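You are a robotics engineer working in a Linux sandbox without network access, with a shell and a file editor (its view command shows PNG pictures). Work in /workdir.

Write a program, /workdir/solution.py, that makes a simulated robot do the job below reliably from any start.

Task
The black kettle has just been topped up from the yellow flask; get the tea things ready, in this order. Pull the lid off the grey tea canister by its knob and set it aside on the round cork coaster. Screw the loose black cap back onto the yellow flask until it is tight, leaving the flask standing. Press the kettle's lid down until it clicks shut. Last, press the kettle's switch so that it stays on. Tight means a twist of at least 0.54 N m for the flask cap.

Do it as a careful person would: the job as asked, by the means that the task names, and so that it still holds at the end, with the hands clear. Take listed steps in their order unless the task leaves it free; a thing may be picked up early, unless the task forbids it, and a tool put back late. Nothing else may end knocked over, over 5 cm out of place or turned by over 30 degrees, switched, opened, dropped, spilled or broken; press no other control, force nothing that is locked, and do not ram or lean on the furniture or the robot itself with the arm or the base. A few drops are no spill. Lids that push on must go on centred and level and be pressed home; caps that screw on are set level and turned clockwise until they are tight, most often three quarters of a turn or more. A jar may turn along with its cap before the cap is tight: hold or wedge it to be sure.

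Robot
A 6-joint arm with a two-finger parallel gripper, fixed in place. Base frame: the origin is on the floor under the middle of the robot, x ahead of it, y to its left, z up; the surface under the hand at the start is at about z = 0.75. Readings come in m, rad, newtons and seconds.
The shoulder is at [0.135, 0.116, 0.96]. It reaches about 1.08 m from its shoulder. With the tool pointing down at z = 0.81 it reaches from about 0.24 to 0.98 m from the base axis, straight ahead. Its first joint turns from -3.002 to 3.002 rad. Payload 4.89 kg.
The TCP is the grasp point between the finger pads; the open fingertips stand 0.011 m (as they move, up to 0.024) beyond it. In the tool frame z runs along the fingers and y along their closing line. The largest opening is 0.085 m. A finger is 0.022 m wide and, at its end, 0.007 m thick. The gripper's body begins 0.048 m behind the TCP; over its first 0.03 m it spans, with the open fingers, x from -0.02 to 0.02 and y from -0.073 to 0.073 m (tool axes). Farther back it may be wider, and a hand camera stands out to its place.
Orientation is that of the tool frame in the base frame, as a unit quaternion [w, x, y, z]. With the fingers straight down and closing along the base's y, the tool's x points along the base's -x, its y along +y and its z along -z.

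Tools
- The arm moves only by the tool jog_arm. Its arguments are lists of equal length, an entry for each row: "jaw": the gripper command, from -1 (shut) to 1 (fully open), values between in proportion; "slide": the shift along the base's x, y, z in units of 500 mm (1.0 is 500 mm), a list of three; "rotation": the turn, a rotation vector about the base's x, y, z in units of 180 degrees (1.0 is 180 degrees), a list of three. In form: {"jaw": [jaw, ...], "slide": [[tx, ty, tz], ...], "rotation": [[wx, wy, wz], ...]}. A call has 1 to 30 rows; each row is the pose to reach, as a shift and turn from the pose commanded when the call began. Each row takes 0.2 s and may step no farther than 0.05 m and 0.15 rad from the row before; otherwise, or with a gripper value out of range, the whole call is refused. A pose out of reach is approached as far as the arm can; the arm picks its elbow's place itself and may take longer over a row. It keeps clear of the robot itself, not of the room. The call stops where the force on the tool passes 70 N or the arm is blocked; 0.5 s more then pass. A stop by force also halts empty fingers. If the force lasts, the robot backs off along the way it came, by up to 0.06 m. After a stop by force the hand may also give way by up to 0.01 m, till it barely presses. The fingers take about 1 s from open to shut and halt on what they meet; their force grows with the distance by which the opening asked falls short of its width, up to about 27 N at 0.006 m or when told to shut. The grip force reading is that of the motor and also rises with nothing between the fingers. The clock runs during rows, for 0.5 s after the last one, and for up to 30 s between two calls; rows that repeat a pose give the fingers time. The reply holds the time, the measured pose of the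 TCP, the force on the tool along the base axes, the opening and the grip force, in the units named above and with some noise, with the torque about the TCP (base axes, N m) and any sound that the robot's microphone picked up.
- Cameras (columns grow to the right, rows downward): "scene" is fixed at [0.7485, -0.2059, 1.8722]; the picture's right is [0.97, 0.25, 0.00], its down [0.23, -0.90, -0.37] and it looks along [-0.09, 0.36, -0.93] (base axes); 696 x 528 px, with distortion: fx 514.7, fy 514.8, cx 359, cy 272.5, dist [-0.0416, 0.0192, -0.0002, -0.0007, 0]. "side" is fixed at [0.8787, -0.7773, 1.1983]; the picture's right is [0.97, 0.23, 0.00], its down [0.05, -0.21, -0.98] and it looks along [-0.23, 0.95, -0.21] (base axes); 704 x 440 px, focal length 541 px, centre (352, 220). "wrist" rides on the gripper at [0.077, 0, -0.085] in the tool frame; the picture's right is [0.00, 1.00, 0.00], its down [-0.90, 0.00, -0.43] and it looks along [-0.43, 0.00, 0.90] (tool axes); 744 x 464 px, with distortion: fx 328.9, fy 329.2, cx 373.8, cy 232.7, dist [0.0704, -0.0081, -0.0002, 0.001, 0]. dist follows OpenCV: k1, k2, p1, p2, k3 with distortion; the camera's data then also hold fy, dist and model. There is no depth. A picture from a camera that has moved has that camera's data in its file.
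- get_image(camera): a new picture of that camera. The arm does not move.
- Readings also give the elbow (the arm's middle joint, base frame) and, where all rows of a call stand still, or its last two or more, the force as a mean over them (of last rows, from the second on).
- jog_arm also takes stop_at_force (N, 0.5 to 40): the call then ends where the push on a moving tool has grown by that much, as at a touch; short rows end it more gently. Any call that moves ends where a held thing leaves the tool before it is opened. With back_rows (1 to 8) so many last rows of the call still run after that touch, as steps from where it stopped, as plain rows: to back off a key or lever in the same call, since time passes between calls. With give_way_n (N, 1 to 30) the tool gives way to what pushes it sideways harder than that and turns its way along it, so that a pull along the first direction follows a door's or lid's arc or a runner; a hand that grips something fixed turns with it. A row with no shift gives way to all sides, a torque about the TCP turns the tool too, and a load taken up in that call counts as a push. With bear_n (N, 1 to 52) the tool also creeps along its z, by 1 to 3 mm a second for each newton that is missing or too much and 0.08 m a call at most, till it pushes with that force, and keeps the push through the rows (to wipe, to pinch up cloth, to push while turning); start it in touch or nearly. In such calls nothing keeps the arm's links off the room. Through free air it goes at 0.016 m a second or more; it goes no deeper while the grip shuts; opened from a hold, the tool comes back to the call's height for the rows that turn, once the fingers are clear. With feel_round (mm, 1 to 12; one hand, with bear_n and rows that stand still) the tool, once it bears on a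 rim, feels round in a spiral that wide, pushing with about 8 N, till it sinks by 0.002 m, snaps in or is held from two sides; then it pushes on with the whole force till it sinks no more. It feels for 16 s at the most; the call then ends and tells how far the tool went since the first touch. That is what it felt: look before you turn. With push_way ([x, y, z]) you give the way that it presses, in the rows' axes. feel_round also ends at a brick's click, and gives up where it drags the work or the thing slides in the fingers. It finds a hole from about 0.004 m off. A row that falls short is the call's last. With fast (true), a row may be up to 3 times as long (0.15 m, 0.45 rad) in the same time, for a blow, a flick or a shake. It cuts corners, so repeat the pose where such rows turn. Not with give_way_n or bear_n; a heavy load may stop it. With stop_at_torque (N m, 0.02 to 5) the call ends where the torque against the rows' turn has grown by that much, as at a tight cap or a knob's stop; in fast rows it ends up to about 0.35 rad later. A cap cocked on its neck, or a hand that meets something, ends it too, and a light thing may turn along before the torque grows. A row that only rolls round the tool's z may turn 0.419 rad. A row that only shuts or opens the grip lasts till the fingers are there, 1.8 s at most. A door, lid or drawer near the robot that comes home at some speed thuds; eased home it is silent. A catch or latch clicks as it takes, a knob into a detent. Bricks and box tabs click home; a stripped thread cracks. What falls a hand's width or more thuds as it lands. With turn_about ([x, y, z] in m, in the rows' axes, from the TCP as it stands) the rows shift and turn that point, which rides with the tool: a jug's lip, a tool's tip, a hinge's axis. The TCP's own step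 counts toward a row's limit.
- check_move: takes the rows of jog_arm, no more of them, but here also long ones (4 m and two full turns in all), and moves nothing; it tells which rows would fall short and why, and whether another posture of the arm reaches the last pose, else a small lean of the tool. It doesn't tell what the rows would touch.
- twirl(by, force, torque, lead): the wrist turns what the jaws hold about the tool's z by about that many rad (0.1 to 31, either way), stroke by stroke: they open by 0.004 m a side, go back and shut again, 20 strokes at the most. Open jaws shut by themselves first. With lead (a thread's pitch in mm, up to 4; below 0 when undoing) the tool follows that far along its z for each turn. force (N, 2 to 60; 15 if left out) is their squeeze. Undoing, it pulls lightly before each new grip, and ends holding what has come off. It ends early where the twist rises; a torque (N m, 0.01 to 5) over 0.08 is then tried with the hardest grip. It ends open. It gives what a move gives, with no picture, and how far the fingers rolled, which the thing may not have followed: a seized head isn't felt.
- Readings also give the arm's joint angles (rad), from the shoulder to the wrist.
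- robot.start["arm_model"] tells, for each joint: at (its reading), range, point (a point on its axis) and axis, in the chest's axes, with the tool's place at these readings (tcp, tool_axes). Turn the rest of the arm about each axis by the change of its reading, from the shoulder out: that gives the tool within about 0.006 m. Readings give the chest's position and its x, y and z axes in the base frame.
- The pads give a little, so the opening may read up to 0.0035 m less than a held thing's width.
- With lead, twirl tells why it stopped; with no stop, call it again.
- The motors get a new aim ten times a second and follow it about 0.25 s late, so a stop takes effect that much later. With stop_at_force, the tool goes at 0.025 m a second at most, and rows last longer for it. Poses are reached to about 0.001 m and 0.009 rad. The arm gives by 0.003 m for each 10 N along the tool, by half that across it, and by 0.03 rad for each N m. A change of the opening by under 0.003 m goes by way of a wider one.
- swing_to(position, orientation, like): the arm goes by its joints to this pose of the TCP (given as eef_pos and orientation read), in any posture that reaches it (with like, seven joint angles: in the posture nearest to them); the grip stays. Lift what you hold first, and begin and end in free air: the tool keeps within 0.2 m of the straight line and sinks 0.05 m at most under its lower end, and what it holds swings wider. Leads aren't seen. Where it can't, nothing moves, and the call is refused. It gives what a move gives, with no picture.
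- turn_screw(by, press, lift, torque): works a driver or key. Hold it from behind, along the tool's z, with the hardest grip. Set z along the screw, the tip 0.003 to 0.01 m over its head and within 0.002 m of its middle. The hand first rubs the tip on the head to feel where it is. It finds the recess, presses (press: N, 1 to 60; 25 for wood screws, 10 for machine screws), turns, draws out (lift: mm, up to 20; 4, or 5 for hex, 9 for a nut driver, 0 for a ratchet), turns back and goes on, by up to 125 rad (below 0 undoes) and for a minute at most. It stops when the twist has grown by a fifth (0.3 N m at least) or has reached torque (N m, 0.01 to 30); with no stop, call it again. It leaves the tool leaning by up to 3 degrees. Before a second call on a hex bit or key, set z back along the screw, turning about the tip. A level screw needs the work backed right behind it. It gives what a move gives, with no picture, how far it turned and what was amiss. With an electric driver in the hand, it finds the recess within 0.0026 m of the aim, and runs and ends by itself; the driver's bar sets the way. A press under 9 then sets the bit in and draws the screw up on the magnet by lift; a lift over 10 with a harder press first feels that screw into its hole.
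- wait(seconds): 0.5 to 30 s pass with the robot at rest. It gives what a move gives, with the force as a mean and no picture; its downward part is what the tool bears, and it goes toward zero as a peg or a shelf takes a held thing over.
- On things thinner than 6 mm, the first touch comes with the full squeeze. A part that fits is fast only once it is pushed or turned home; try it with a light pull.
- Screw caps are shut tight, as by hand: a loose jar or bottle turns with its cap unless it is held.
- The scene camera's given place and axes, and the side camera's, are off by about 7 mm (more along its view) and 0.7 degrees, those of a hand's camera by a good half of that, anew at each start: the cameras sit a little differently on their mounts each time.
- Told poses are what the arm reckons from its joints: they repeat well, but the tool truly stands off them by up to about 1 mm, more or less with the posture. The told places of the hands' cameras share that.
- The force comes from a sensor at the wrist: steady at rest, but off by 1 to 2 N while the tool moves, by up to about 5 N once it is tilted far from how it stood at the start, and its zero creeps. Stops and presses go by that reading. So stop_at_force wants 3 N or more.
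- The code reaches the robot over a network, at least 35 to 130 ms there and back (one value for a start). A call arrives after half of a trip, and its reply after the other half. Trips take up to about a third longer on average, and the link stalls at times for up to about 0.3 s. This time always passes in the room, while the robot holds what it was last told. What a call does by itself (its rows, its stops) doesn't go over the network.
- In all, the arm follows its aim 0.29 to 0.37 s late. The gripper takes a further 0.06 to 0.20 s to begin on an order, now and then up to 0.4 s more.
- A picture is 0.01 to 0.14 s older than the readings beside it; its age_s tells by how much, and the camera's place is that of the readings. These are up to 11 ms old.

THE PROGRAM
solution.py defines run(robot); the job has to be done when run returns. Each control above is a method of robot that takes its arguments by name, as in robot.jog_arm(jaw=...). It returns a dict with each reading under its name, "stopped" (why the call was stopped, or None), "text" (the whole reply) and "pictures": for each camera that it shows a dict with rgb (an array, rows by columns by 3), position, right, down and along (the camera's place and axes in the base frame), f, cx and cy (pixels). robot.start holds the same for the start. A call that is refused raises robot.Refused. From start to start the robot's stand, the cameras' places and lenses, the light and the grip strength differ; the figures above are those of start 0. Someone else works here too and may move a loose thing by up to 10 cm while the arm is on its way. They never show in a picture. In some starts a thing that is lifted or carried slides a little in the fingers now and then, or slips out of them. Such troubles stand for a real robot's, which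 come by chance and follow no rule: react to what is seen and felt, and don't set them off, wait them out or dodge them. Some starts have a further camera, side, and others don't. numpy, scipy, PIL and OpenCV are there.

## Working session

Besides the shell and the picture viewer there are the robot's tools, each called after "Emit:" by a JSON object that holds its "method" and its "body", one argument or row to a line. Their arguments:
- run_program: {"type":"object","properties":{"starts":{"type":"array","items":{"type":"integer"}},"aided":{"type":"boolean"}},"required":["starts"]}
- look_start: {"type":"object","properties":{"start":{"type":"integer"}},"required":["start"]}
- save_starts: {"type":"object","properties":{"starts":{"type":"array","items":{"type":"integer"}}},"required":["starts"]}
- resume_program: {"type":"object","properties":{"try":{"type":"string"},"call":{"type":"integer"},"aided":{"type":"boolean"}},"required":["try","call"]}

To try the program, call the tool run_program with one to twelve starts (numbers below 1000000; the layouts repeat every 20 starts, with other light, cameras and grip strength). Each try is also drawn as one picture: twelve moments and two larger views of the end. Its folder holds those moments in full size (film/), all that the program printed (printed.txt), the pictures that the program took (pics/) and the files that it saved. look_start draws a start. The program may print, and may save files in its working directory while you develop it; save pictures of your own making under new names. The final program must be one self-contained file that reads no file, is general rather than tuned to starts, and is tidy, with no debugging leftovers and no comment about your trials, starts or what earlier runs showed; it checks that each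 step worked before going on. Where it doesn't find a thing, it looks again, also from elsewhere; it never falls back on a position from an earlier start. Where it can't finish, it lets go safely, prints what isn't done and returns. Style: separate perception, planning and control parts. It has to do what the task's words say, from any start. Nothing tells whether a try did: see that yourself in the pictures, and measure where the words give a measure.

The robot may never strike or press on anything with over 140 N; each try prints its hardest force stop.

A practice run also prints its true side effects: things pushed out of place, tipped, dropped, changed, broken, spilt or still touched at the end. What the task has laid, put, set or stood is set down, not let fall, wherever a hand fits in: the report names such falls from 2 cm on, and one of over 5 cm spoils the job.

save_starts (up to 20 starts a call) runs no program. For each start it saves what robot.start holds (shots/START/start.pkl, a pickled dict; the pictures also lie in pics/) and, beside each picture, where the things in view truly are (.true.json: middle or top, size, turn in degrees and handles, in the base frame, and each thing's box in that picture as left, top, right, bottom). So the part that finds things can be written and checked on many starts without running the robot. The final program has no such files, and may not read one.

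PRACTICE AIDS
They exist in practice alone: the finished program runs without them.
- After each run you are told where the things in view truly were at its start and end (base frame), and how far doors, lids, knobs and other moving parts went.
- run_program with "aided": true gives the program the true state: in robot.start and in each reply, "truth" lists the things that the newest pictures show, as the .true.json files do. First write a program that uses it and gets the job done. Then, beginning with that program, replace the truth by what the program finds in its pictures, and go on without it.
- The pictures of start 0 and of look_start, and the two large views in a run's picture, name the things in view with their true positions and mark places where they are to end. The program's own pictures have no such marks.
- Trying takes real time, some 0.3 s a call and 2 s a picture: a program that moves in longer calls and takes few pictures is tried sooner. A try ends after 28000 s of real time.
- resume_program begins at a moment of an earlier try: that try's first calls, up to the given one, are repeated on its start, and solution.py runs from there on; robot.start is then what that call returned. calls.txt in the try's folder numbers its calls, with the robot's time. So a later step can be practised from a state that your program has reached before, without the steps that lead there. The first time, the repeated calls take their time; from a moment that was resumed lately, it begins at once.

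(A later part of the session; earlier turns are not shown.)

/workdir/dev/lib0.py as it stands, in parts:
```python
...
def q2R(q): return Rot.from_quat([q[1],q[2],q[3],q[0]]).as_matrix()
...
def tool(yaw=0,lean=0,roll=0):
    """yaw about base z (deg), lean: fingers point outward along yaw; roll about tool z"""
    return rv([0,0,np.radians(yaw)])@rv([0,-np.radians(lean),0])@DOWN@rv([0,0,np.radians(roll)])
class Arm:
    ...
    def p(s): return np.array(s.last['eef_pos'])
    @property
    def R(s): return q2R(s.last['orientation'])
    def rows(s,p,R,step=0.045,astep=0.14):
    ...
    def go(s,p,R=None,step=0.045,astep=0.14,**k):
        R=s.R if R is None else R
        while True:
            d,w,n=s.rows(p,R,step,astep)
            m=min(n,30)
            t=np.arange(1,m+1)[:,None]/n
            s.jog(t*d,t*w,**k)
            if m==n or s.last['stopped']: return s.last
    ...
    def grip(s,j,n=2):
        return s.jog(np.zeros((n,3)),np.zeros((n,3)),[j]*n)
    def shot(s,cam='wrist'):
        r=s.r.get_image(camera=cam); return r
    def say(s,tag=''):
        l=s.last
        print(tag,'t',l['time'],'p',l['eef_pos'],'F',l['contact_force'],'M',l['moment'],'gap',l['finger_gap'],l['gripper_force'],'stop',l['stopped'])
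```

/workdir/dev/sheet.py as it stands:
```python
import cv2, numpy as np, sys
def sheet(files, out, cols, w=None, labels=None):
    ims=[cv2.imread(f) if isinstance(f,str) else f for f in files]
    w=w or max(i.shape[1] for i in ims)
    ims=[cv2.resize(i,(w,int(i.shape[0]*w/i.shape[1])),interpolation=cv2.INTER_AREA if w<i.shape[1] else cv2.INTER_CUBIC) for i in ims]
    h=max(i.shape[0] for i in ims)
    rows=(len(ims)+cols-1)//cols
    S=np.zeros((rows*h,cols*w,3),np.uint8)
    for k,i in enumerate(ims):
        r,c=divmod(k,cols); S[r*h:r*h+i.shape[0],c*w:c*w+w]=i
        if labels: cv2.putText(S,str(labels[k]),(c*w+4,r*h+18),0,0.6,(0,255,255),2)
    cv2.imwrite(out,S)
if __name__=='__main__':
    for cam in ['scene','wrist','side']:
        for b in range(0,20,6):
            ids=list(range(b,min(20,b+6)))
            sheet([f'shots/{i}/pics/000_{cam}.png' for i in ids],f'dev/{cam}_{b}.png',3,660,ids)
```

View /workdir/dev/a.png

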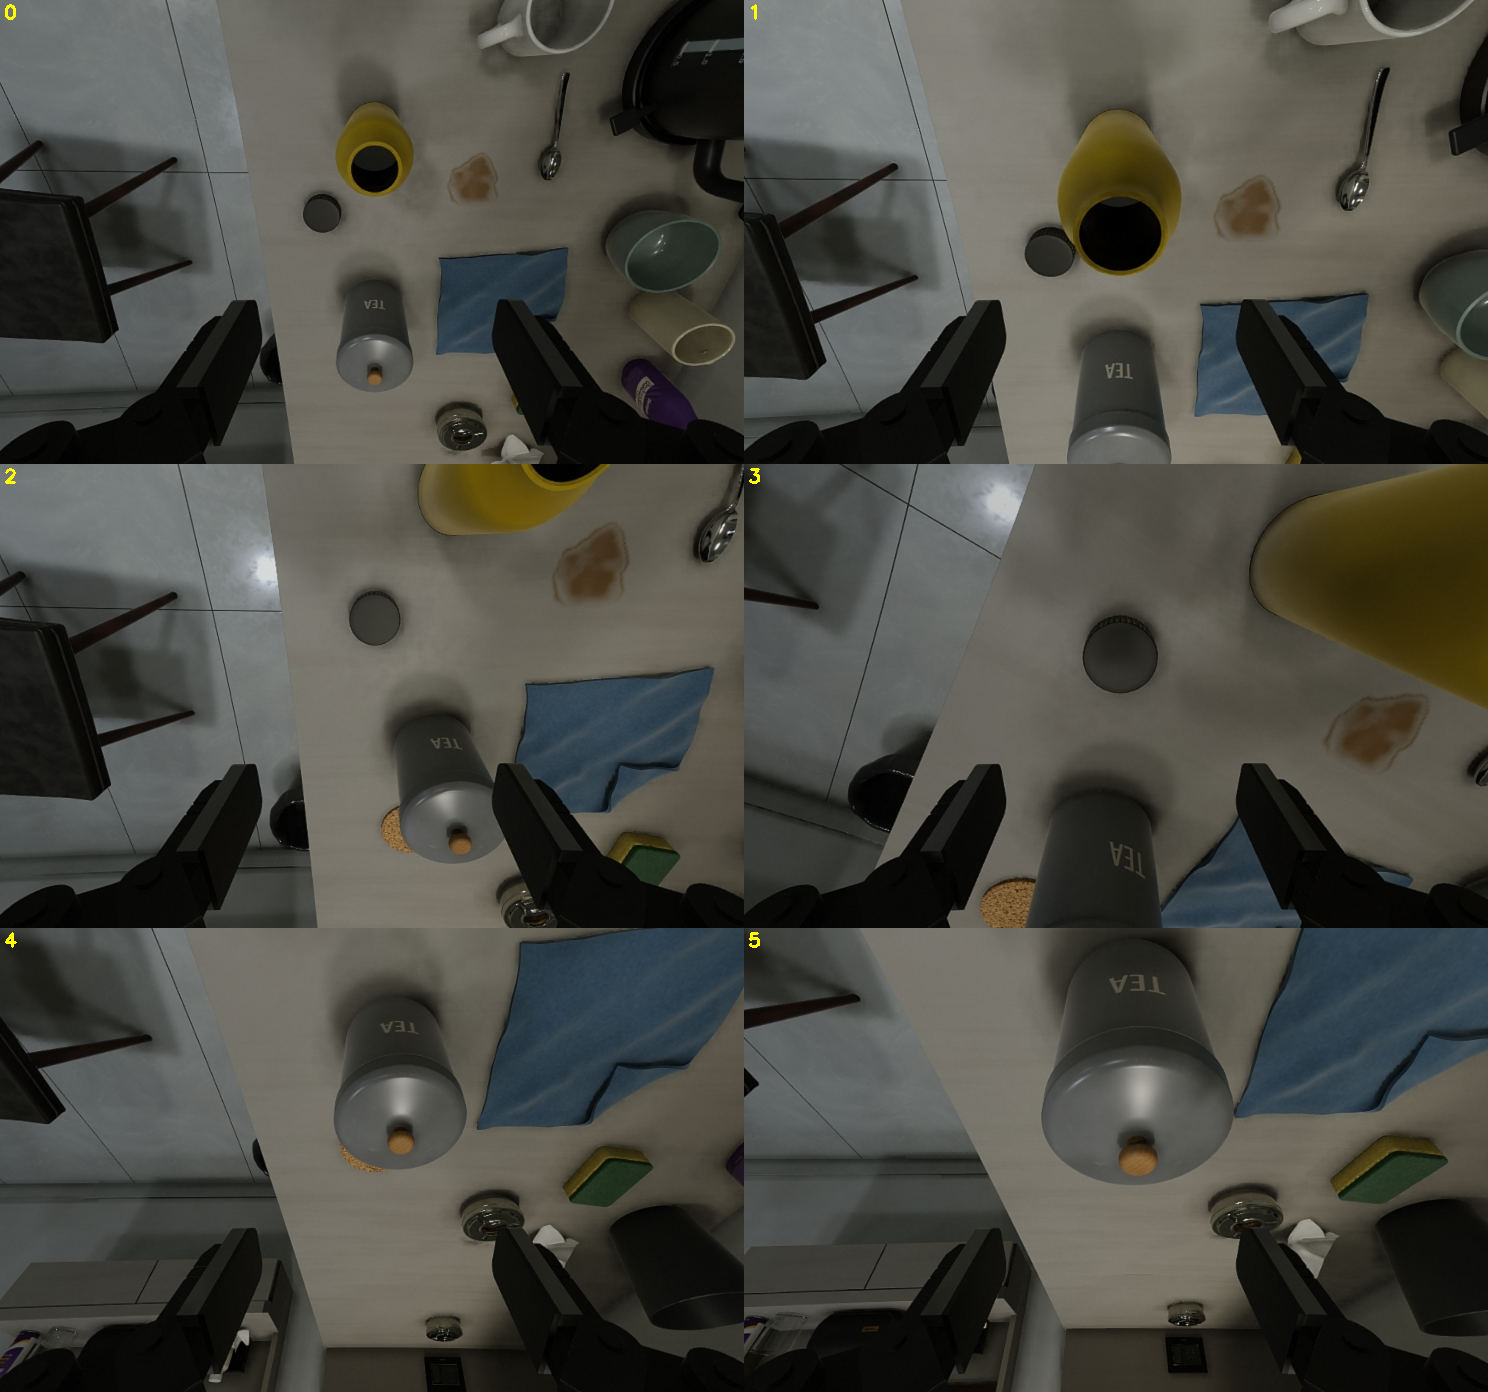

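View /workdir/dev/b.png

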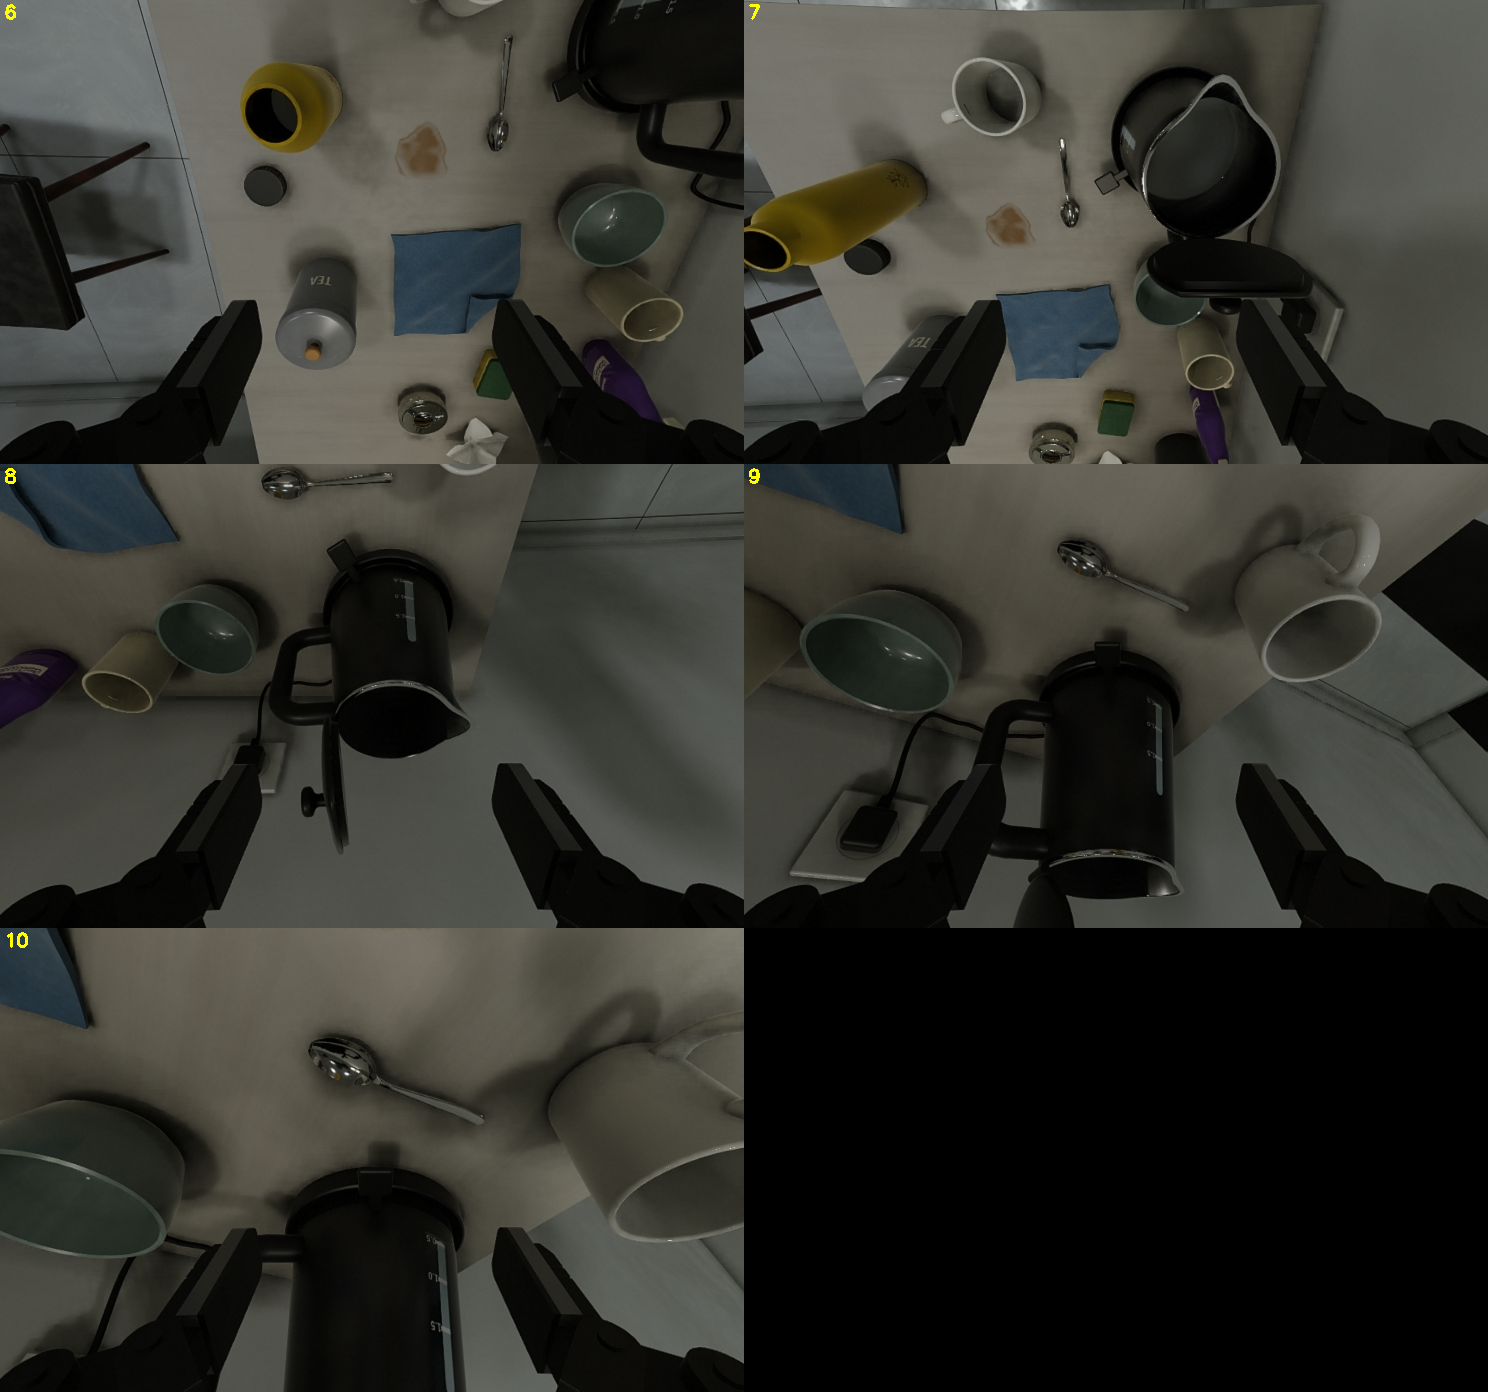

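```bash
cd /workdir; cat > dev/geo.py <<'E'
import numpy as np, cv2, pickle
class Cam:
    def __init__(s,d):
        s.rgb=d['rgb']; s.p=np.array(d['position'],float)
        R=np.array([d['right'],d['down'],d['along']],float).T
        u,_,vt=np.linalg.svd(R); s.R=u@vt
        s.K=np.array([[d['f'],0,d['cx']],[0,d.get('fy',d['f']),d['cy']],[0,0,1.]])
        s.dist=np.array(d.get('dist',np.zeros(5)),float)
    def proj(s,P):
        P=np.asarray(P,float); c=(P-s.p)@s.R
        x,y=c[...,0]/c[...,2],c[...,1]/c[...,2]; k1,k2,p1,p2,k3=s.dist; r=x*x+y*y; g=1+r*(k1+r*(k2+r*k3))
        return np.stack([(x*g+2*p1*x*y+p2*(r+2*x*x))*s.K[0,0]+s.K[0,2],(y*g+p1*(r+2*y*y)+2*p2*x*y)*s.K[1,1]+s.K[1,2]],-1)
    def ray(s,uv):
        n=cv2.undistortPoints(np.array(uv,float).reshape(-1,1,2),s.K,s.dist).reshape(-1,2)
        return np.c_[n,np.ones(len(n))]@s.R.T
    def onz(s,uv,z):
        r=s.ray(uv); return s.p+r*((z-s.p[2])/r[:,2])[:,None]
    def plane(s,c,z,half,res):
        g=np.arange(-half,half,res); X,Y=np.meshgrid(c[0]+g,c[1]-g)
        uv=s.proj(np.dstack([X,Y,np.full_like(X,z)])).astype(np.float32)
        return cv2.remap(s.rgb,uv[...,0],uv[...,1],cv2.INTER_CUBIC)
E
python3 - <<'E'
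import sys; sys.path.insert(0,'dev')
from geo import *
import json
for i in range(0,20,2):
    s=pickle.load(open(f'shots/{i}/start.pkl','rb')); c=Cam(s['pictures']['scene'])
    T={t['name']:t for t in json.load(open(f'shots/{i}/pics/000_scene.true.json'))['things']}
    o=np.array(T['yellow flask']['centre'][:2])-[0.65,-0.08]
    im=c.plane(o+[1.07,-0.11],0.755,0.08,0.001); h=cv2.cvtColor(cv2.GaussianBlur(im,(0,0),1.5),cv2.COLOR_RGB2HSV)
    m=((h[...,1]>90)&(h[...,0]<25)).astype(np.uint8); n,l,st,ce=cv2.connectedComponentsWithStats(m); k=1+st[1:,4].argmax()
    print(i,(1.07+(ce[k,0]-80)/1000).round(3),(-0.11-(ce[k,1]-80)/1000).round(3),st[k])
S=pickle.load(open('runs/002_start0/shots.pkl','rb'))
def up(im,x0,y0,x1,y1,k,g=2.0):
    return cv2.resize((255*(im[y0:y1,x0:x1,::-1]/255.)**(1/g)).astype(np.uint8),None,fx=k,fy=k,interpolation=cv2.INTER_CUBIC)
s=pickle.load(open('shots/0/start.pkl','rb'))
a=up(s['pictures']['side']['rgb'],470,315,590,415,5,1.5)
b=up(s['pictures']['side']['rgb'],290,160,410,340,3)
c=up(S[8]['pictures']['wrist']['rgb'],260,60,490,400,1.6)
d=up(S[7]['pictures']['wrist']['rgb'],330,50,590,330,2)
from sheet import sheet
H=560
cv2.imwrite('dev/a.png',np.hstack([np.pad(x,((0,H-x.shape[0]),(0,0),(0,0))) for x in (a,b,c,d)]))
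E
python3 -c "
import sys; sys.path.insert(0,'dev')
from sheet import sheet
sheet(['runs/002_start0/film.png'],'dev/b.png',1,1500)"; ls runs/002_start0/film
```

```text
0 1.101 -0.105 [  61   25   99  101 8041]
2 1.095 -0.09 [  55    9  101  102 8051]
4 1.09 -0.114 [  50   35  100   99 7801]
6 1.088 -0.104 [  64   24   62  104 5116]
8 1.103 -0.105 [  64   26   96   99 7652]
10 1.095 -0.096 [  55   17  101  100 7896]
12 1.094 -0.086 [  54    7  101   99 7840]
14 1.09 -0.085 [  50    4  102  102 8157]
16 1.099 -0.109 [  59   28  101  102 8107]
18 1.092 -0.114 [  52   34  101  101 7953]
00_0s.png
01_0s.png
02_6s.png
03_6s.png
04_6s.png
05_13s.png
06_13s.png
07_19s.png
08_19s.png
09_19s.png
10_22s.png
11_22s.png
```

View /workdir/dev/a.png

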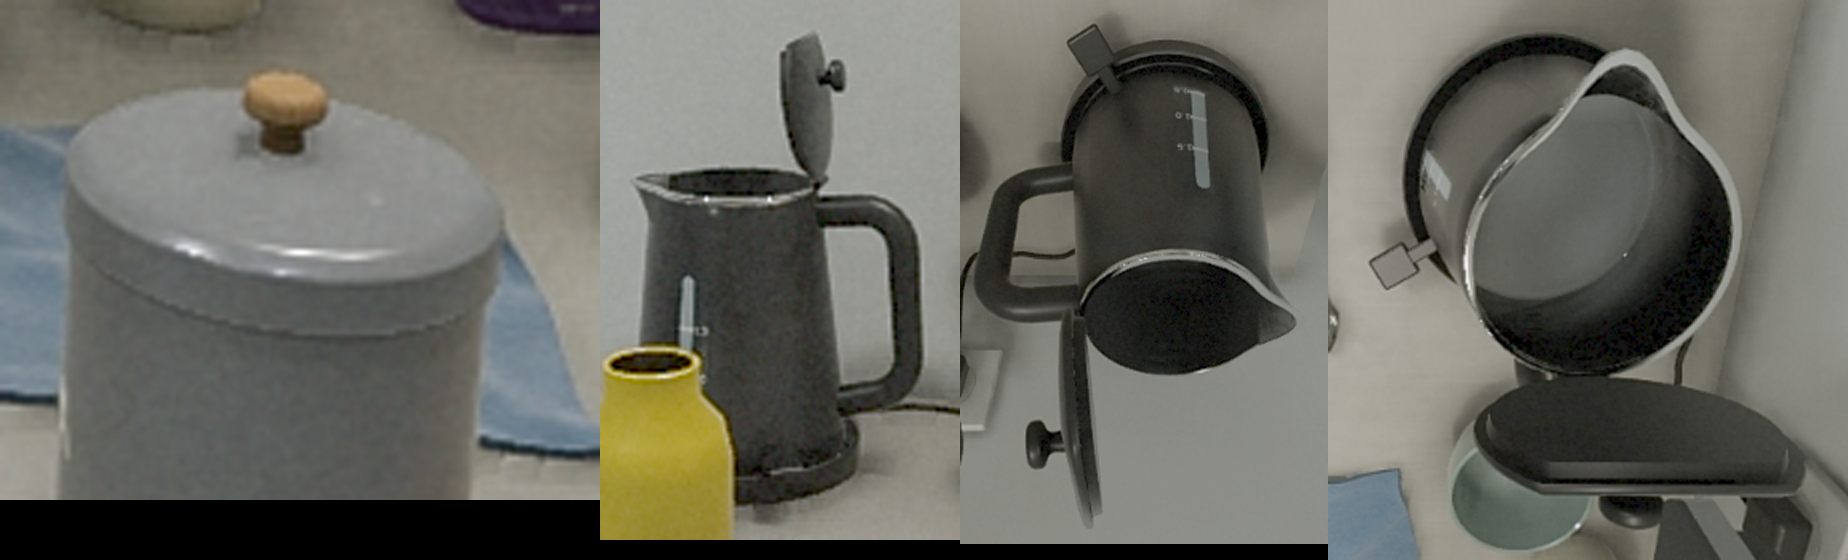

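View /workdir/dev/b.png

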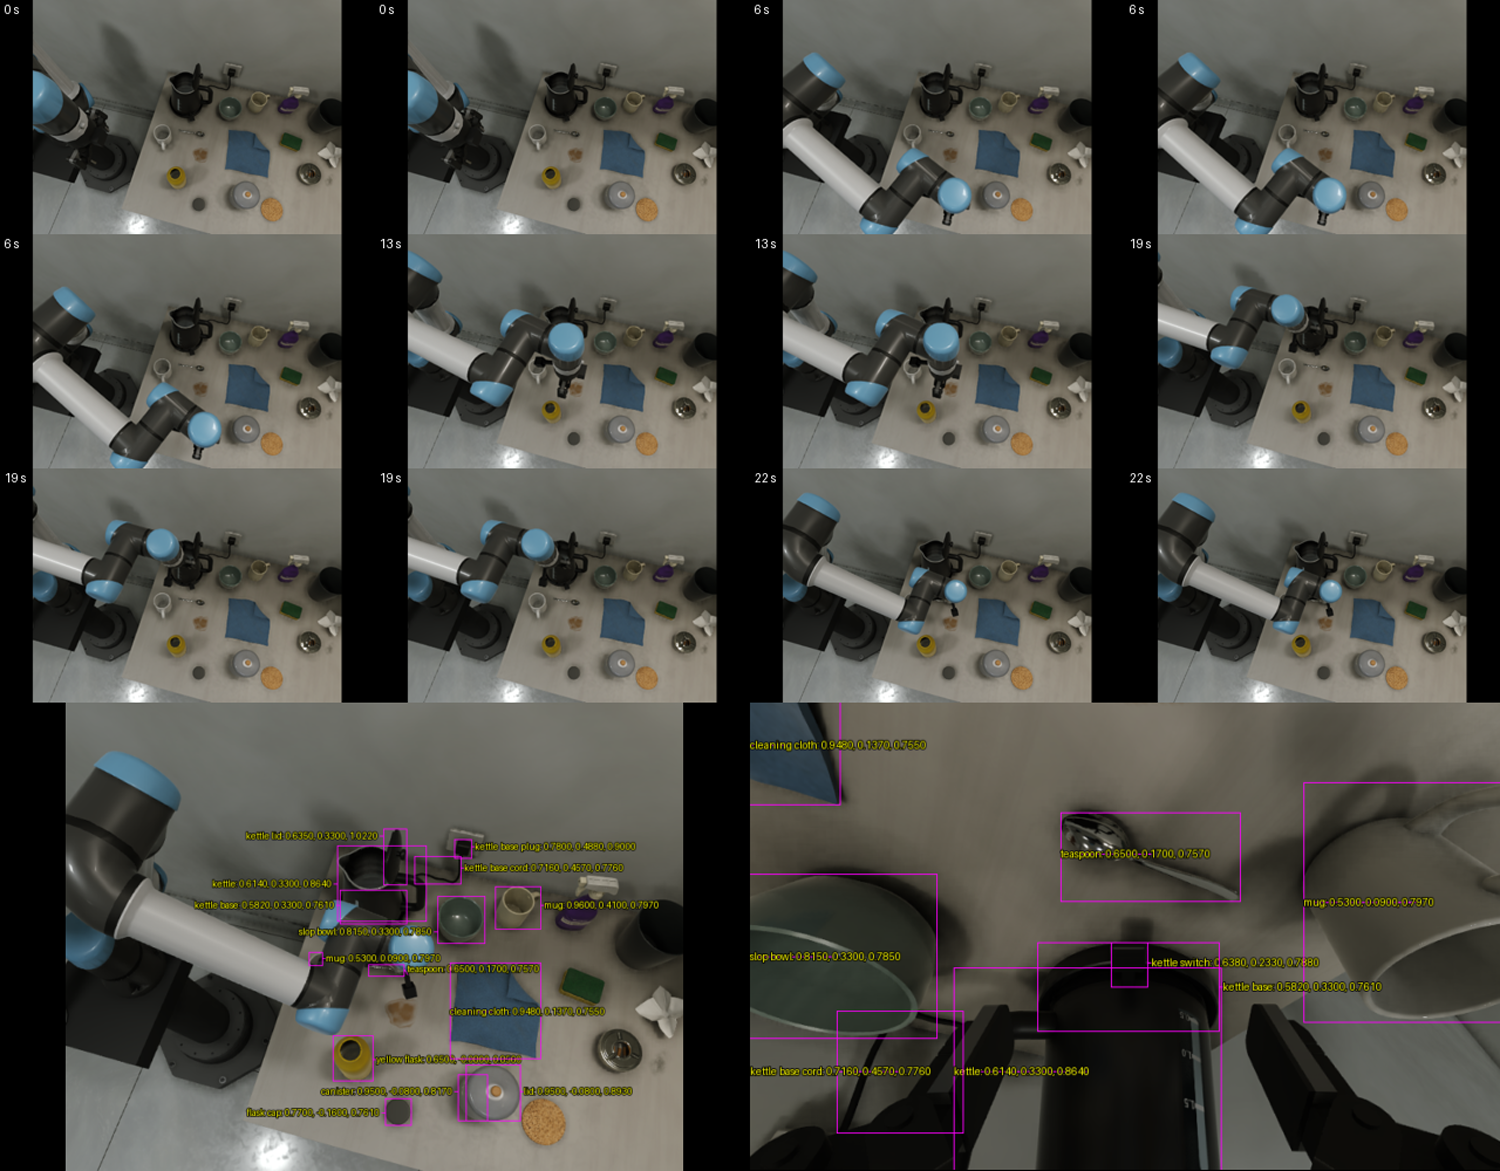

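```bash
cd /workdir; cat > dev/kin.py <<'E'
class Kin:
    def __init__(s,start):
        m=start['arm_model']; s.use=[i for i,r in enumerate(m['range']) if r[1]>r[0]]
        o=np.array(start['chest position'])
        s.at=np.array(m['at'])[s.use]; s.rng=np.array(m['range'])[s.use]
        s.pt=np.array(m['point'])[s.use]+o; s.ax=np.array(m['axis'])[s.use]; s.ax/=np.linalg.norm(s.ax,axis=1)[:,None]
        s.tcp=np.array(m['tcp'])+o; s.R0=np.array(m['tool_axes']).T
    def fk(s,q):
        R=np.eye(3); t=np.zeros(3); P=[];A=[]
        Rs=Rot.from_rotvec(s.ax*(q-s.at)[:,None]).as_matrix()
        for p,a,Ri in zip(s.pt,s.ax,Rs):
            P.append(R@p+t); A.append(R@a)
            t=t+R@(p-Ri@p); R=R@Ri
        return R@s.tcp+t,R@s.R0,np.array(P),np.array(A)
    def ik(s,p,R,q):
        q=q.copy()
        for _ in range(60):
            x,Rx,P,A=s.fk(q); e=np.r_[p-x,0.3*Rot.from_matrix(R@Rx.T).as_rotvec()]
            if np.abs(e).max()<2e-4: return q
            J=np.r_[np.cross(A,x-P).T,0.3*A.T]
            d=J.T@np.linalg.solve(J@J.T+1e-5*np.eye(6),e); q+=d*min(1,0.4/np.abs(d).max())
            q[2]=max(q[2],0.03)
        return None
E
cat dev/lib0.py dev/kin.py > dev/t.py; cat >> dev/t.py <<'E'
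s=pickle.load(open('shots/0/start.pkl','rb')); k=Kin(s)
print(k.pt)
for p in [(0.95,-0.08,0.925),(0.95,-0.08,0.97),(1.095,-0.1,0.81),(1.095,-0.1,0.89),(1.095,-0.1,0.96),(1.06,-0.1,0.96)]:
  for yaw in (-30,-10,10,30):
    o=[]
    for lean in (0,10,15,20,25,30,35,40,45,50):
        q=k.ik(np.array(p),tool(yaw,lean,0),k.at)
        o.append('  -  ' if q is None else '%5.2f'%q[2])
    print(p,yaw,*o)
E
python3 dev/t.py
```

```text
[[ 6.0000e-02  1.0000e-04  9.6010e-01]
 [ 1.3480e-01  1.1610e-01  9.6010e-01]
 [ 2.6000e-03  4.5500e-02  1.3788e+00]
 [ 3.1080e-01 -1.5340e-01  1.5171e+00]
 [ 3.7970e-01 -4.6700e-02  1.5171e+00]
 [ 4.6360e-01 -1.0080e-01  1.4169e+00]]
(0.95, -0.08, 0.925) -30  0.25  0.69  0.82  0.92  1.02  1.10  1.16  1.22  1.26  1.29
(0.95, -0.08, 0.925) -10  0.25  0.72  0.85  0.97  1.06  1.15  1.22  1.28  1.33  1.37
(0.95, -0.08, 0.925) 10  0.26  0.71  0.84  0.95  1.05  1.14  1.21  1.27  1.32  1.36
(0.95, -0.08, 0.925) 30  0.26  0.65  0.78  0.88  0.98  1.05  1.12  1.18  1.23  1.27
(0.95, -0.08, 0.97) -30   -    0.59  0.74  0.86  0.96  1.05  1.12  1.18  1.24  1.28
(0.95, -0.08, 0.97) -10   -    0.62  0.78  0.91  1.01  1.10  1.18  1.25  1.31  1.35
(0.95, -0.08, 0.97) 10   -    0.61  0.77  0.89  1.00  1.09  1.17  1.24  1.29  1.34
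(0.95, -0.08, 0.97) 30   -    0.55  0.70  0.82  0.92  1.00  1.08  1.14  1.20  1.24
(1.095, -0.1, 0.81) -30   -     -     -     -     -     -     -    0.21  0.34  0.41
(1.095, -0.1, 0.81) -10   -     -     -     -     -     -    0.27  0.43  0.52  0.58
(1.095, -0.1, 0.81) 10   -     -     -     -     -     -    0.22  0.40  0.49  0.55
(1.095, -0.1, 0.81) 30   -     -     -     -     -     -     -     -    0.21  0.31
(1.095, -0.1, 0.89) -30   -     -     -     -     -     -     -    0.18  0.35  0.44
(1.095, -0.1, 0.89) -10   -     -     -     -     -     -    0.21  0.41  0.53  0.60
(1.095, -0.1, 0.89) 10   -     -     -     -     -     -    0.12  0.38  0.50  0.58
(1.095, -0.1, 0.89) 30   -     -     -     -     -     -     -     -    0.20  0.33
(1.095, -0.1, 0.96) -30   -     -     -     -     -     -     -     -    0.26  0.39
(1.095, -0.1, 0.96) -10   -     -     -     -     -     -     -    0.31  0.47  0.57
(1.095, -0.1, 0.96) 10   -     -     -     -     -     -     -    0.26  0.43  0.54
(1.095, -0.1, 0.96) 30   -     -     -     -     -     -     -     -     -    0.24
(1.06, -0.1, 0.96) -30   -     -     -     -     -    0.16  0.41  0.55  0.64  0.71
(1.06, -0.1, 0.96) -10   -     -     -     -     -    0.36  0.54  0.67  0.76  0.82
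(1.06, -0.1, 0.96) 10   -     -     -     -     -    0.32  0.51  0.64  0.73  0.80
(1.06, -0.1, 0.96) 30   -     -     -     -     -     -    0.26  0.44  0.56  0.64
```

```bash
cd /workdir; cat > dev/e2.py <<'E'
def run(robot):
    a=Arm(robot); shots=[]
    def S(cam,tag=''):
        r=a.shot(cam); r['arm']={k:v for k,v in a.last.items() if k not in('pictures','truth')}; shots.append(r); a.say(tag); return r
    a.go((0.6,-0.3,1.15),tool(13))
    a.go((0.78,-0.36,1.0),tool(13))
    S('side')
    a.grip(-0.5,3); S('side'); S('wrist')
    a.grip(-1,3); S('wrist')
    a.go(a.p,tool(13,0,90)); S('side')
    a.grip(-0.5,3); S('side')
    a.grip(1,3); S('side')
    a.go((0.78,-0.3,1.1),tool(0,10,170)); print(a.last['joint angles'])
    a.go((0.95,-0.1,1.02),tool(0,25,175)); print(a.last['joint angles']); r=S('wrist'); print([t['name'] for t in r['truth']])
    a.go((1.05,-0.1,0.97),tool(0,38,175)); print(a.last['joint angles']); r=S('wrist'); print([t for t in r['truth'] if 'oas' in t['name']]); S('side')
    pickle.dump(shots,open('shots.pkl','wb'))
E
cat dev/lib0.py dev/e2.py > solution.py
```

```text
(no output)
```

Emit:
{"method": "run_program", "body": {
  "starts": [0],
  "aided": true
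}}

```text
start 0: the program ran to its end; ended at 23 s after 20 calls; force stops 0; side effects: none; picture: runs/003_start0/film.png
truly, at the start (base frame, m): canister middle [0.95, -0.08, 0.817], turned -90.0 degrees; yellow flask middle [0.65, -0.08, 0.856], turned -90.0 degrees; kettle lid middle [0.635, 0.33, 1.022], turned to 82.0 degrees (shut 0.0, open 82.0); kettle switch middle [0.638, 0.233, 0.788], turned to 0.0 degrees (shut 0.0, open 14.0)
truly, at the end (base frame, m): canister middle [0.95, -0.08, 0.817], turned -90.0 degrees; yellow flask middle [0.65, -0.08, 0.856], turned -90.0 degrees; kettle lid middle [0.635, 0.33, 1.022], turned to 82.0 degrees (shut 0.0, open 82.0); kettle switch middle [0.638, 0.233, 0.788], turned to 0.0 degrees (shut 0.0, open 14.0); lid middle [0.95, -0.08, 0.893], turned -90.0 degrees; coaster middle [1.1, -0.1, 0.753], turned -90.0 degrees; cleaning cloth middle [0.948, 0.137, 0.755], its own corners [[0.854, 0.028, 0.753], [1.063, 0.038, 0.757], [0.97, 0.171, 0.759], [0.834, 0.233, 0.755]], 88% lying open; mid-desk ashtray lid middle [1.25, 0.1, 0.783], turned -15.0 degrees; mid-desk ashtray middle [1.25, 0.1, 0.767], turned -90.0 degrees; flask cap middle [0.77, -0.16, 0.761], turned -90.0 degrees; cigarette butt middle [1.258, 0.107, 0.758], turned 82.0 degrees; cigarette butt middle [1.272, 0.099, 0.758], turned -85.0 degrees; sponge middle [1.15, 0.24, 0.766]
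truly, parts that move: kettle lid turns from 0 (shut) to 82 (open) degrees: 82 at the start, 82 to 82 on the way, 82 at the end; kettle switch turns from 0 (shut) to 14 (open) degrees: 0 at the start, 0 to 0 on the way, 0 at the end; left desk drawer slides from 0 (shut) to 290 (open) mm: 0 at the start, 0 to 0 on the way, 0 at the end
 t 4.1 p [0.7804, -0.3592, 1.0002] F [-0.4, 0.0, -0.2] M [-0.02, -0.05, 0.0] gap 0.0851 0.1 stop None
 t 6.3 p [0.7804, -0.3591, 0.9999] F [-0.4, 0.4, -0.4] M [-0.07, -0.04, 0.01] gap 0.0213 0.1 stop None
 t 6.3 p [0.7804, -0.3591, 0.9999] F [-0.4, 0.4, -0.4] M [-0.07, -0.04, 0.01] gap 0.0213 0.1 stop None
 t 8.3 p [0.7804, -0.3591, 0.9999] F [-0.2, 0.4, -0.6] M [-0.05, -0.02, 0.01] gap 0.0 21.0 stop None
 t 11.6 p [0.7801, -0.3591, 1.0004] F [0.2, 0.6, -0.3] M [-0.09, 0.06, 0.0] gap 0.0 20.8 stop None
 t 13.4 p [0.7802, -0.3591, 1.0004] F [0.2, 0.3, -0.4] M [-0.04, 0.06, -0.01] gap 0.0207 0.0 stop None
 t 15.7 p [0.7802, -0.3591, 1.0004] F [-0.1, 0.4, -0.3] M [-0.05, 0.02, 0.0] gap 0.0851 0.0 stop None
[-0.599, 0.592, 0.0, 0.951, 1.691, 1.473, 2.374]
[-0.297, 0.796, 0.0, 0.923, 2.14, 1.447, 2.787]
 t 21.3 p [0.9501, -0.1004, 1.02] F [-0.6, 0.3, -0.2] M [-0.06, -0.1, -0.03] gap 0.0851 0.1 stop None
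['canister', 'yellow flask', 'kettle lid', 'kettle switch', 'lid', 'coaster', 'flask cap', 'cleaning cloth', 'mid-desk ashtray lid', 'mid-desk ashtray']
[-0.278, 1.058, 0.0, 0.684, 2.381, 1.4, 2.838]
 t 22.8 p [1.0496, -0.0995, 0.9706] F [0.9, 0.5, 0.4] M [-0.12, 0.12, -0.06] gap 0.0851 0.1 stop None
[{'name': 'coaster', 'centre': [1.1, -0.1, 0.753], 'size': [0.1, 0.1, 0.006], 'yaw': -90.0, 'tilt': 0, 'foot_top_z': [0.75, 0.756]}]
 t 22.8 p [1.0496, -0.0995, 0.9706] F [0.9, 0.5, 0.4] M [-0.12, 0.12, -0.06] gap 0.0851 0.1 stop None
```

```bash
cd /workdir; cat > dev/t.py <<'E'
import sys; sys.path.insert(0,'dev')
from geo import *; from lib0 import q2R
S=pickle.load(open('runs/003_start0/shots.pkl','rb'))
def ortho(r,axis):
    c=Cam(r['pictures']['side']); p=np.array(r['arm']['eef_pos']); R=q2R(r['arm']['orientation'])
    u=np.arange(-0.12,0.12,0.0006); v=np.arange(-0.30,0.04,0.0006); U,V=np.meshgrid(u,v)
    uv=c.proj(p+U[...,None]*R[:,axis]+V[...,None]*R[:,2]).astype(np.float32)
    im=cv2.remap(c.rgb,uv[...,0],uv[...,1],cv2.INTER_CUBIC)[...,::-1]; im=(255*(im/255.)**0.6).astype(np.uint8).copy()
    for x in np.arange(-100,101,20):
        X=int((x+120)/0.6); im[::4,X]=(0,255,255) if x else (0,0,255); cv2.putText(im,str(x),(X-10,560),0,0.35,(0,0,255))
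    for z in np.arange(-280,40,20):
        Z=int((z+300)/0.6); im[Z,::4]=(0,255,255) if z else (0,0,255); cv2.putText(im,str(z),(0,Z),0,0.35,(0,0,255))
    return im
cv2.imwrite('dev/a.png',np.hstack([ortho(S[0],0),ortho(S[1],0),ortho(S[5],1),ortho(S[6],1)]))
from sheet import sheet
sheet([list(S[i]['pictures'].values())[0]['rgb'][...,::-1].copy() for i in (2,7,8,9)],'dev/b.png',2,600)
E
python3 dev/t.py
```

```text
(no output)
```

View /workdir/dev/a.png

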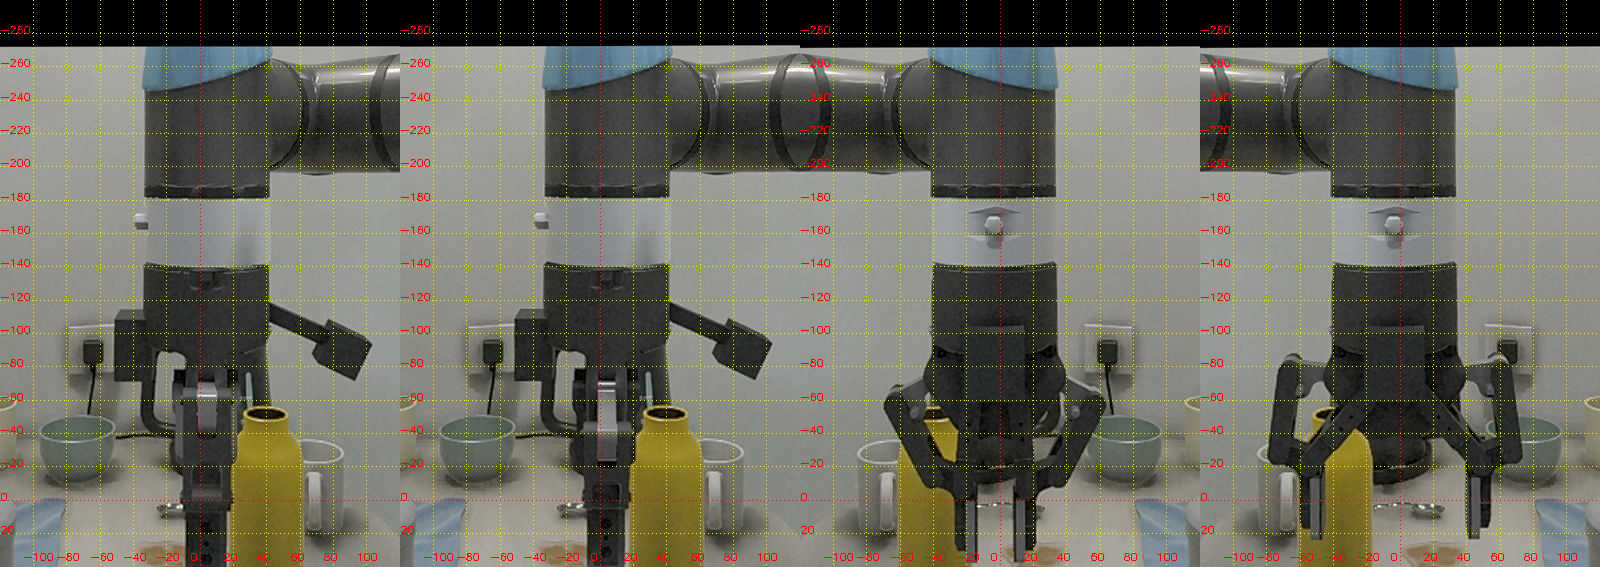

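View /workdir/dev/b.png

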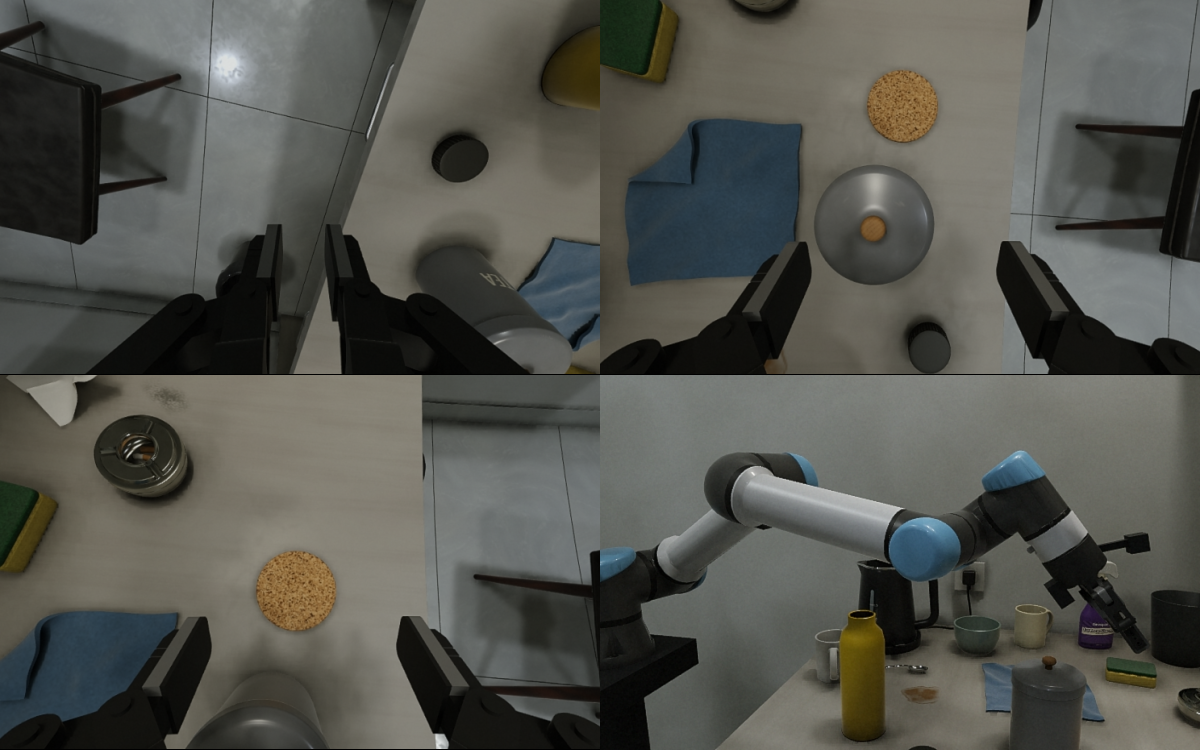

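```bash
cd /workdir; cat > dev/body.py <<'E'
def line(a,b,r,n): return np.c_[np.linspace(a,b,n),np.full(n,r)]
def hand(gap):
    h=gap/2; k=gap/0.085; tip=0.024-0.013*k**2.2
    S=[]
    for s in (1,-1):
        for x in (-0.006,0.006):
            S+=[line((x,s*(h+0.005),tip-0.005),(x,s*(h+0.007),tip-0.04),0.0055,6)]
        kn=(0.062+0.008*k-0.011,-0.068-0.018*k)
        S+=[line((0,s*(h+0.014),tip-0.047),(0,s*kn[0],kn[1]),0.015,5),line((0,s*kn[0],kn[1]),(0,s*0.03,-0.085),0.016,3)]
    S+=[line((0,0,-0.068),(0,0,-0.1),0.026,3),line((0,0,-0.125),(0,0,-0.275),0.040,8)]
    for y in (-0.008,0.008):
        S+=[line((-0.046,y,-0.092),(-0.046,y,-0.118),0.012,3),line((0.027,y,-0.108),(0.027,y,-0.12),0.012,2)]
    S+=[line((0.083,0,-0.101),(0.083,0,-0.101),0.022,1),line((0.04,0,-0.125),(0.07,0,-0.11),0.012,3)]
    return np.vstack(S)
def body(k,q,gap):
    x,R,P,A=k.fk(q); H=hand(gap); H=np.c_[x+H[:,:3]@R.T,H[:,3]]
    side=A[1]; lat=lambda p,d: p+side*(d-(p-P[0])@side)
    w3=x-R[:,2]*0.2418
    S=[H,line(P[4]-A[4]*0.03,w3,0.042,6),line(lat(P[3],-0.02),P[4],0.042,6),line(lat(P[2],0.007),lat(P[3],0.007),0.042,14),
       line(lat(P[2],0.0),lat(P[2],0.16),0.062,4),line(lat(P[1],0.138),lat(P[2],0.138),0.055,10)]
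    return np.vstack(S)
def cyl(S,c,r,top):
    d=np.hypot(S[:,0]-c[0],S[:,1]-c[1])-r; h=S[:,2]-top
    return (np.hypot(np.maximum(d,0),np.maximum(h,0))+np.minimum(np.maximum(d,h),0)-S[:,3]).min()
E
cat dev/lib0.py dev/kin.py dev/body.py > dev/t.py; cat >> dev/t.py <<'E'
import sys; sys.path.insert(0,'dev'); from geo import *
s=pickle.load(open('shots/0/start.pkl','rb')); k=Kin(s)
S=pickle.load(open('runs/003_start0/shots.pkl','rb'))
ims=[]
for r in (S[9],S[5]):
    c=Cam(r['pictures']['side']); im=cv2.resize(c.rgb[...,::-1],None,fx=1.4,fy=1.4)
    B=body(k,np.array(r['arm']['joint angles'])[k.use],r['arm']['finger_gap'])
    for b in B:
        u=c.proj(b[:3])*1.4; cv2.circle(im,(int(u[0]),int(u[1])),int(1.4*b[3]*541/((b[:3]-c.p)@c.R[:,2])),(0,255,255),1)
    ims.append(im[:480])
cv2.imwrite('dev/a.png',np.hstack(ims))
for off in (0,0.01,0.02,0.03):
  res=[]
  for oa in (0,30,60):
   for yaw in range(-70,71,5):
    for lean in range(15,70,3):
        R=tool(yaw,lean,180); kn=np.array([1.1-off*np.cos(np.radians(oa)),-0.1-off*np.sin(np.radians(oa)),0.795]); p=kn-R[:,2]*0.017-R[:,0]*(-0.004)
        q=k.ik(p,R,np.array([-0.28,1.05,0.68,2.38,1.4,2.8]))
        if q is None or q[2]<0.12: continue
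        B=body(k,q,0.04)
        d=[cyl(B,(0.95,-0.08),0.053,0.885),cyl(B,(0.65,-0.08),0.038,0.962),(B[:,2]-B[:,3]).min()-0.75]
        res.append((round(min(d),3),oa,yaw,lean,np.round(d,3),q.round(2)))
  res.sort(key=lambda r:-r[0]); print(off)
  for r in res[:5]: print('  ',*r)
E
python3 dev/t.py
```

```text
0
   0.005 0 25 39 [0.005 0.031 0.039] [-0.33  1.51  0.16  2.2   1.12  2.5 ]
   0.005 30 25 39 [0.005 0.031 0.039] [-0.33  1.51  0.16  2.2   1.12  2.5 ]
   0.005 60 25 39 [0.005 0.031 0.039] [-0.33  1.51  0.16  2.2   1.12  2.5 ]
   0.002 0 30 42 [0.002 0.042 0.039] [-0.35  1.53  0.13  2.19  1.03  2.41]
   0.002 30 30 42 [0.002 0.042 0.039] [-0.35  1.53  0.13  2.19  1.03  2.41]
0.01
   0.005 60 20 36 [0.005 0.03  0.039] [-0.32  1.47  0.22  2.2   1.2   2.57]
   0.002 30 25 36 [0.002 0.034 0.039] [-0.33  1.48  0.19  2.15  1.15  2.48]
   0.002 60 25 39 [0.002 0.04  0.039] [-0.34  1.47  0.25  2.23  1.11  2.49]
   0.001 0 25 36 [0.001 0.033 0.039] [-0.33  1.46  0.24  2.18  1.15  2.48]
   0.001 60 20 39 [0.001 0.035 0.039] [-0.33  1.43  0.34  2.33  1.16  2.58]
0.02
   0.004 60 20 36 [0.004 0.038 0.039] [-0.34  1.44  0.29  2.23  1.19  2.56]
   0.002 60 25 36 [0.002 0.041 0.039] [-0.35  1.49  0.17  2.13  1.14  2.46]
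   0.001 60 15 33 [0.001 0.027 0.039] [-0.32  1.46  0.22  2.17  1.27  2.64]
   0.0 30 20 33 [0.    0.035 0.039] [-0.32  1.42  0.3   2.18  1.22  2.55]
   0.0 60 15 36 [0.    0.033 0.039] [-0.32  1.41  0.36  2.31  1.24  2.65]
0.03
   0.006 60 15 33 [0.006 0.036 0.039] [-0.33  1.42  0.29  2.21  1.26  2.63]
   0.003 60 20 33 [0.003 0.039 0.039] [-0.34  1.46  0.2   2.13  1.22  2.54]
   0.002 60 15 36 [0.002 0.041 0.039] [-0.33  1.38  0.4   2.33  1.23  2.64]
   0.001 60 10 30 [0.001 0.025 0.039] [-0.31  1.47  0.17  2.11  1.34  2.71]
   -0.0 60 20 36 [-0.     0.046  0.039] [-0.35  1.41  0.34  2.26  1.18  2.55]
```

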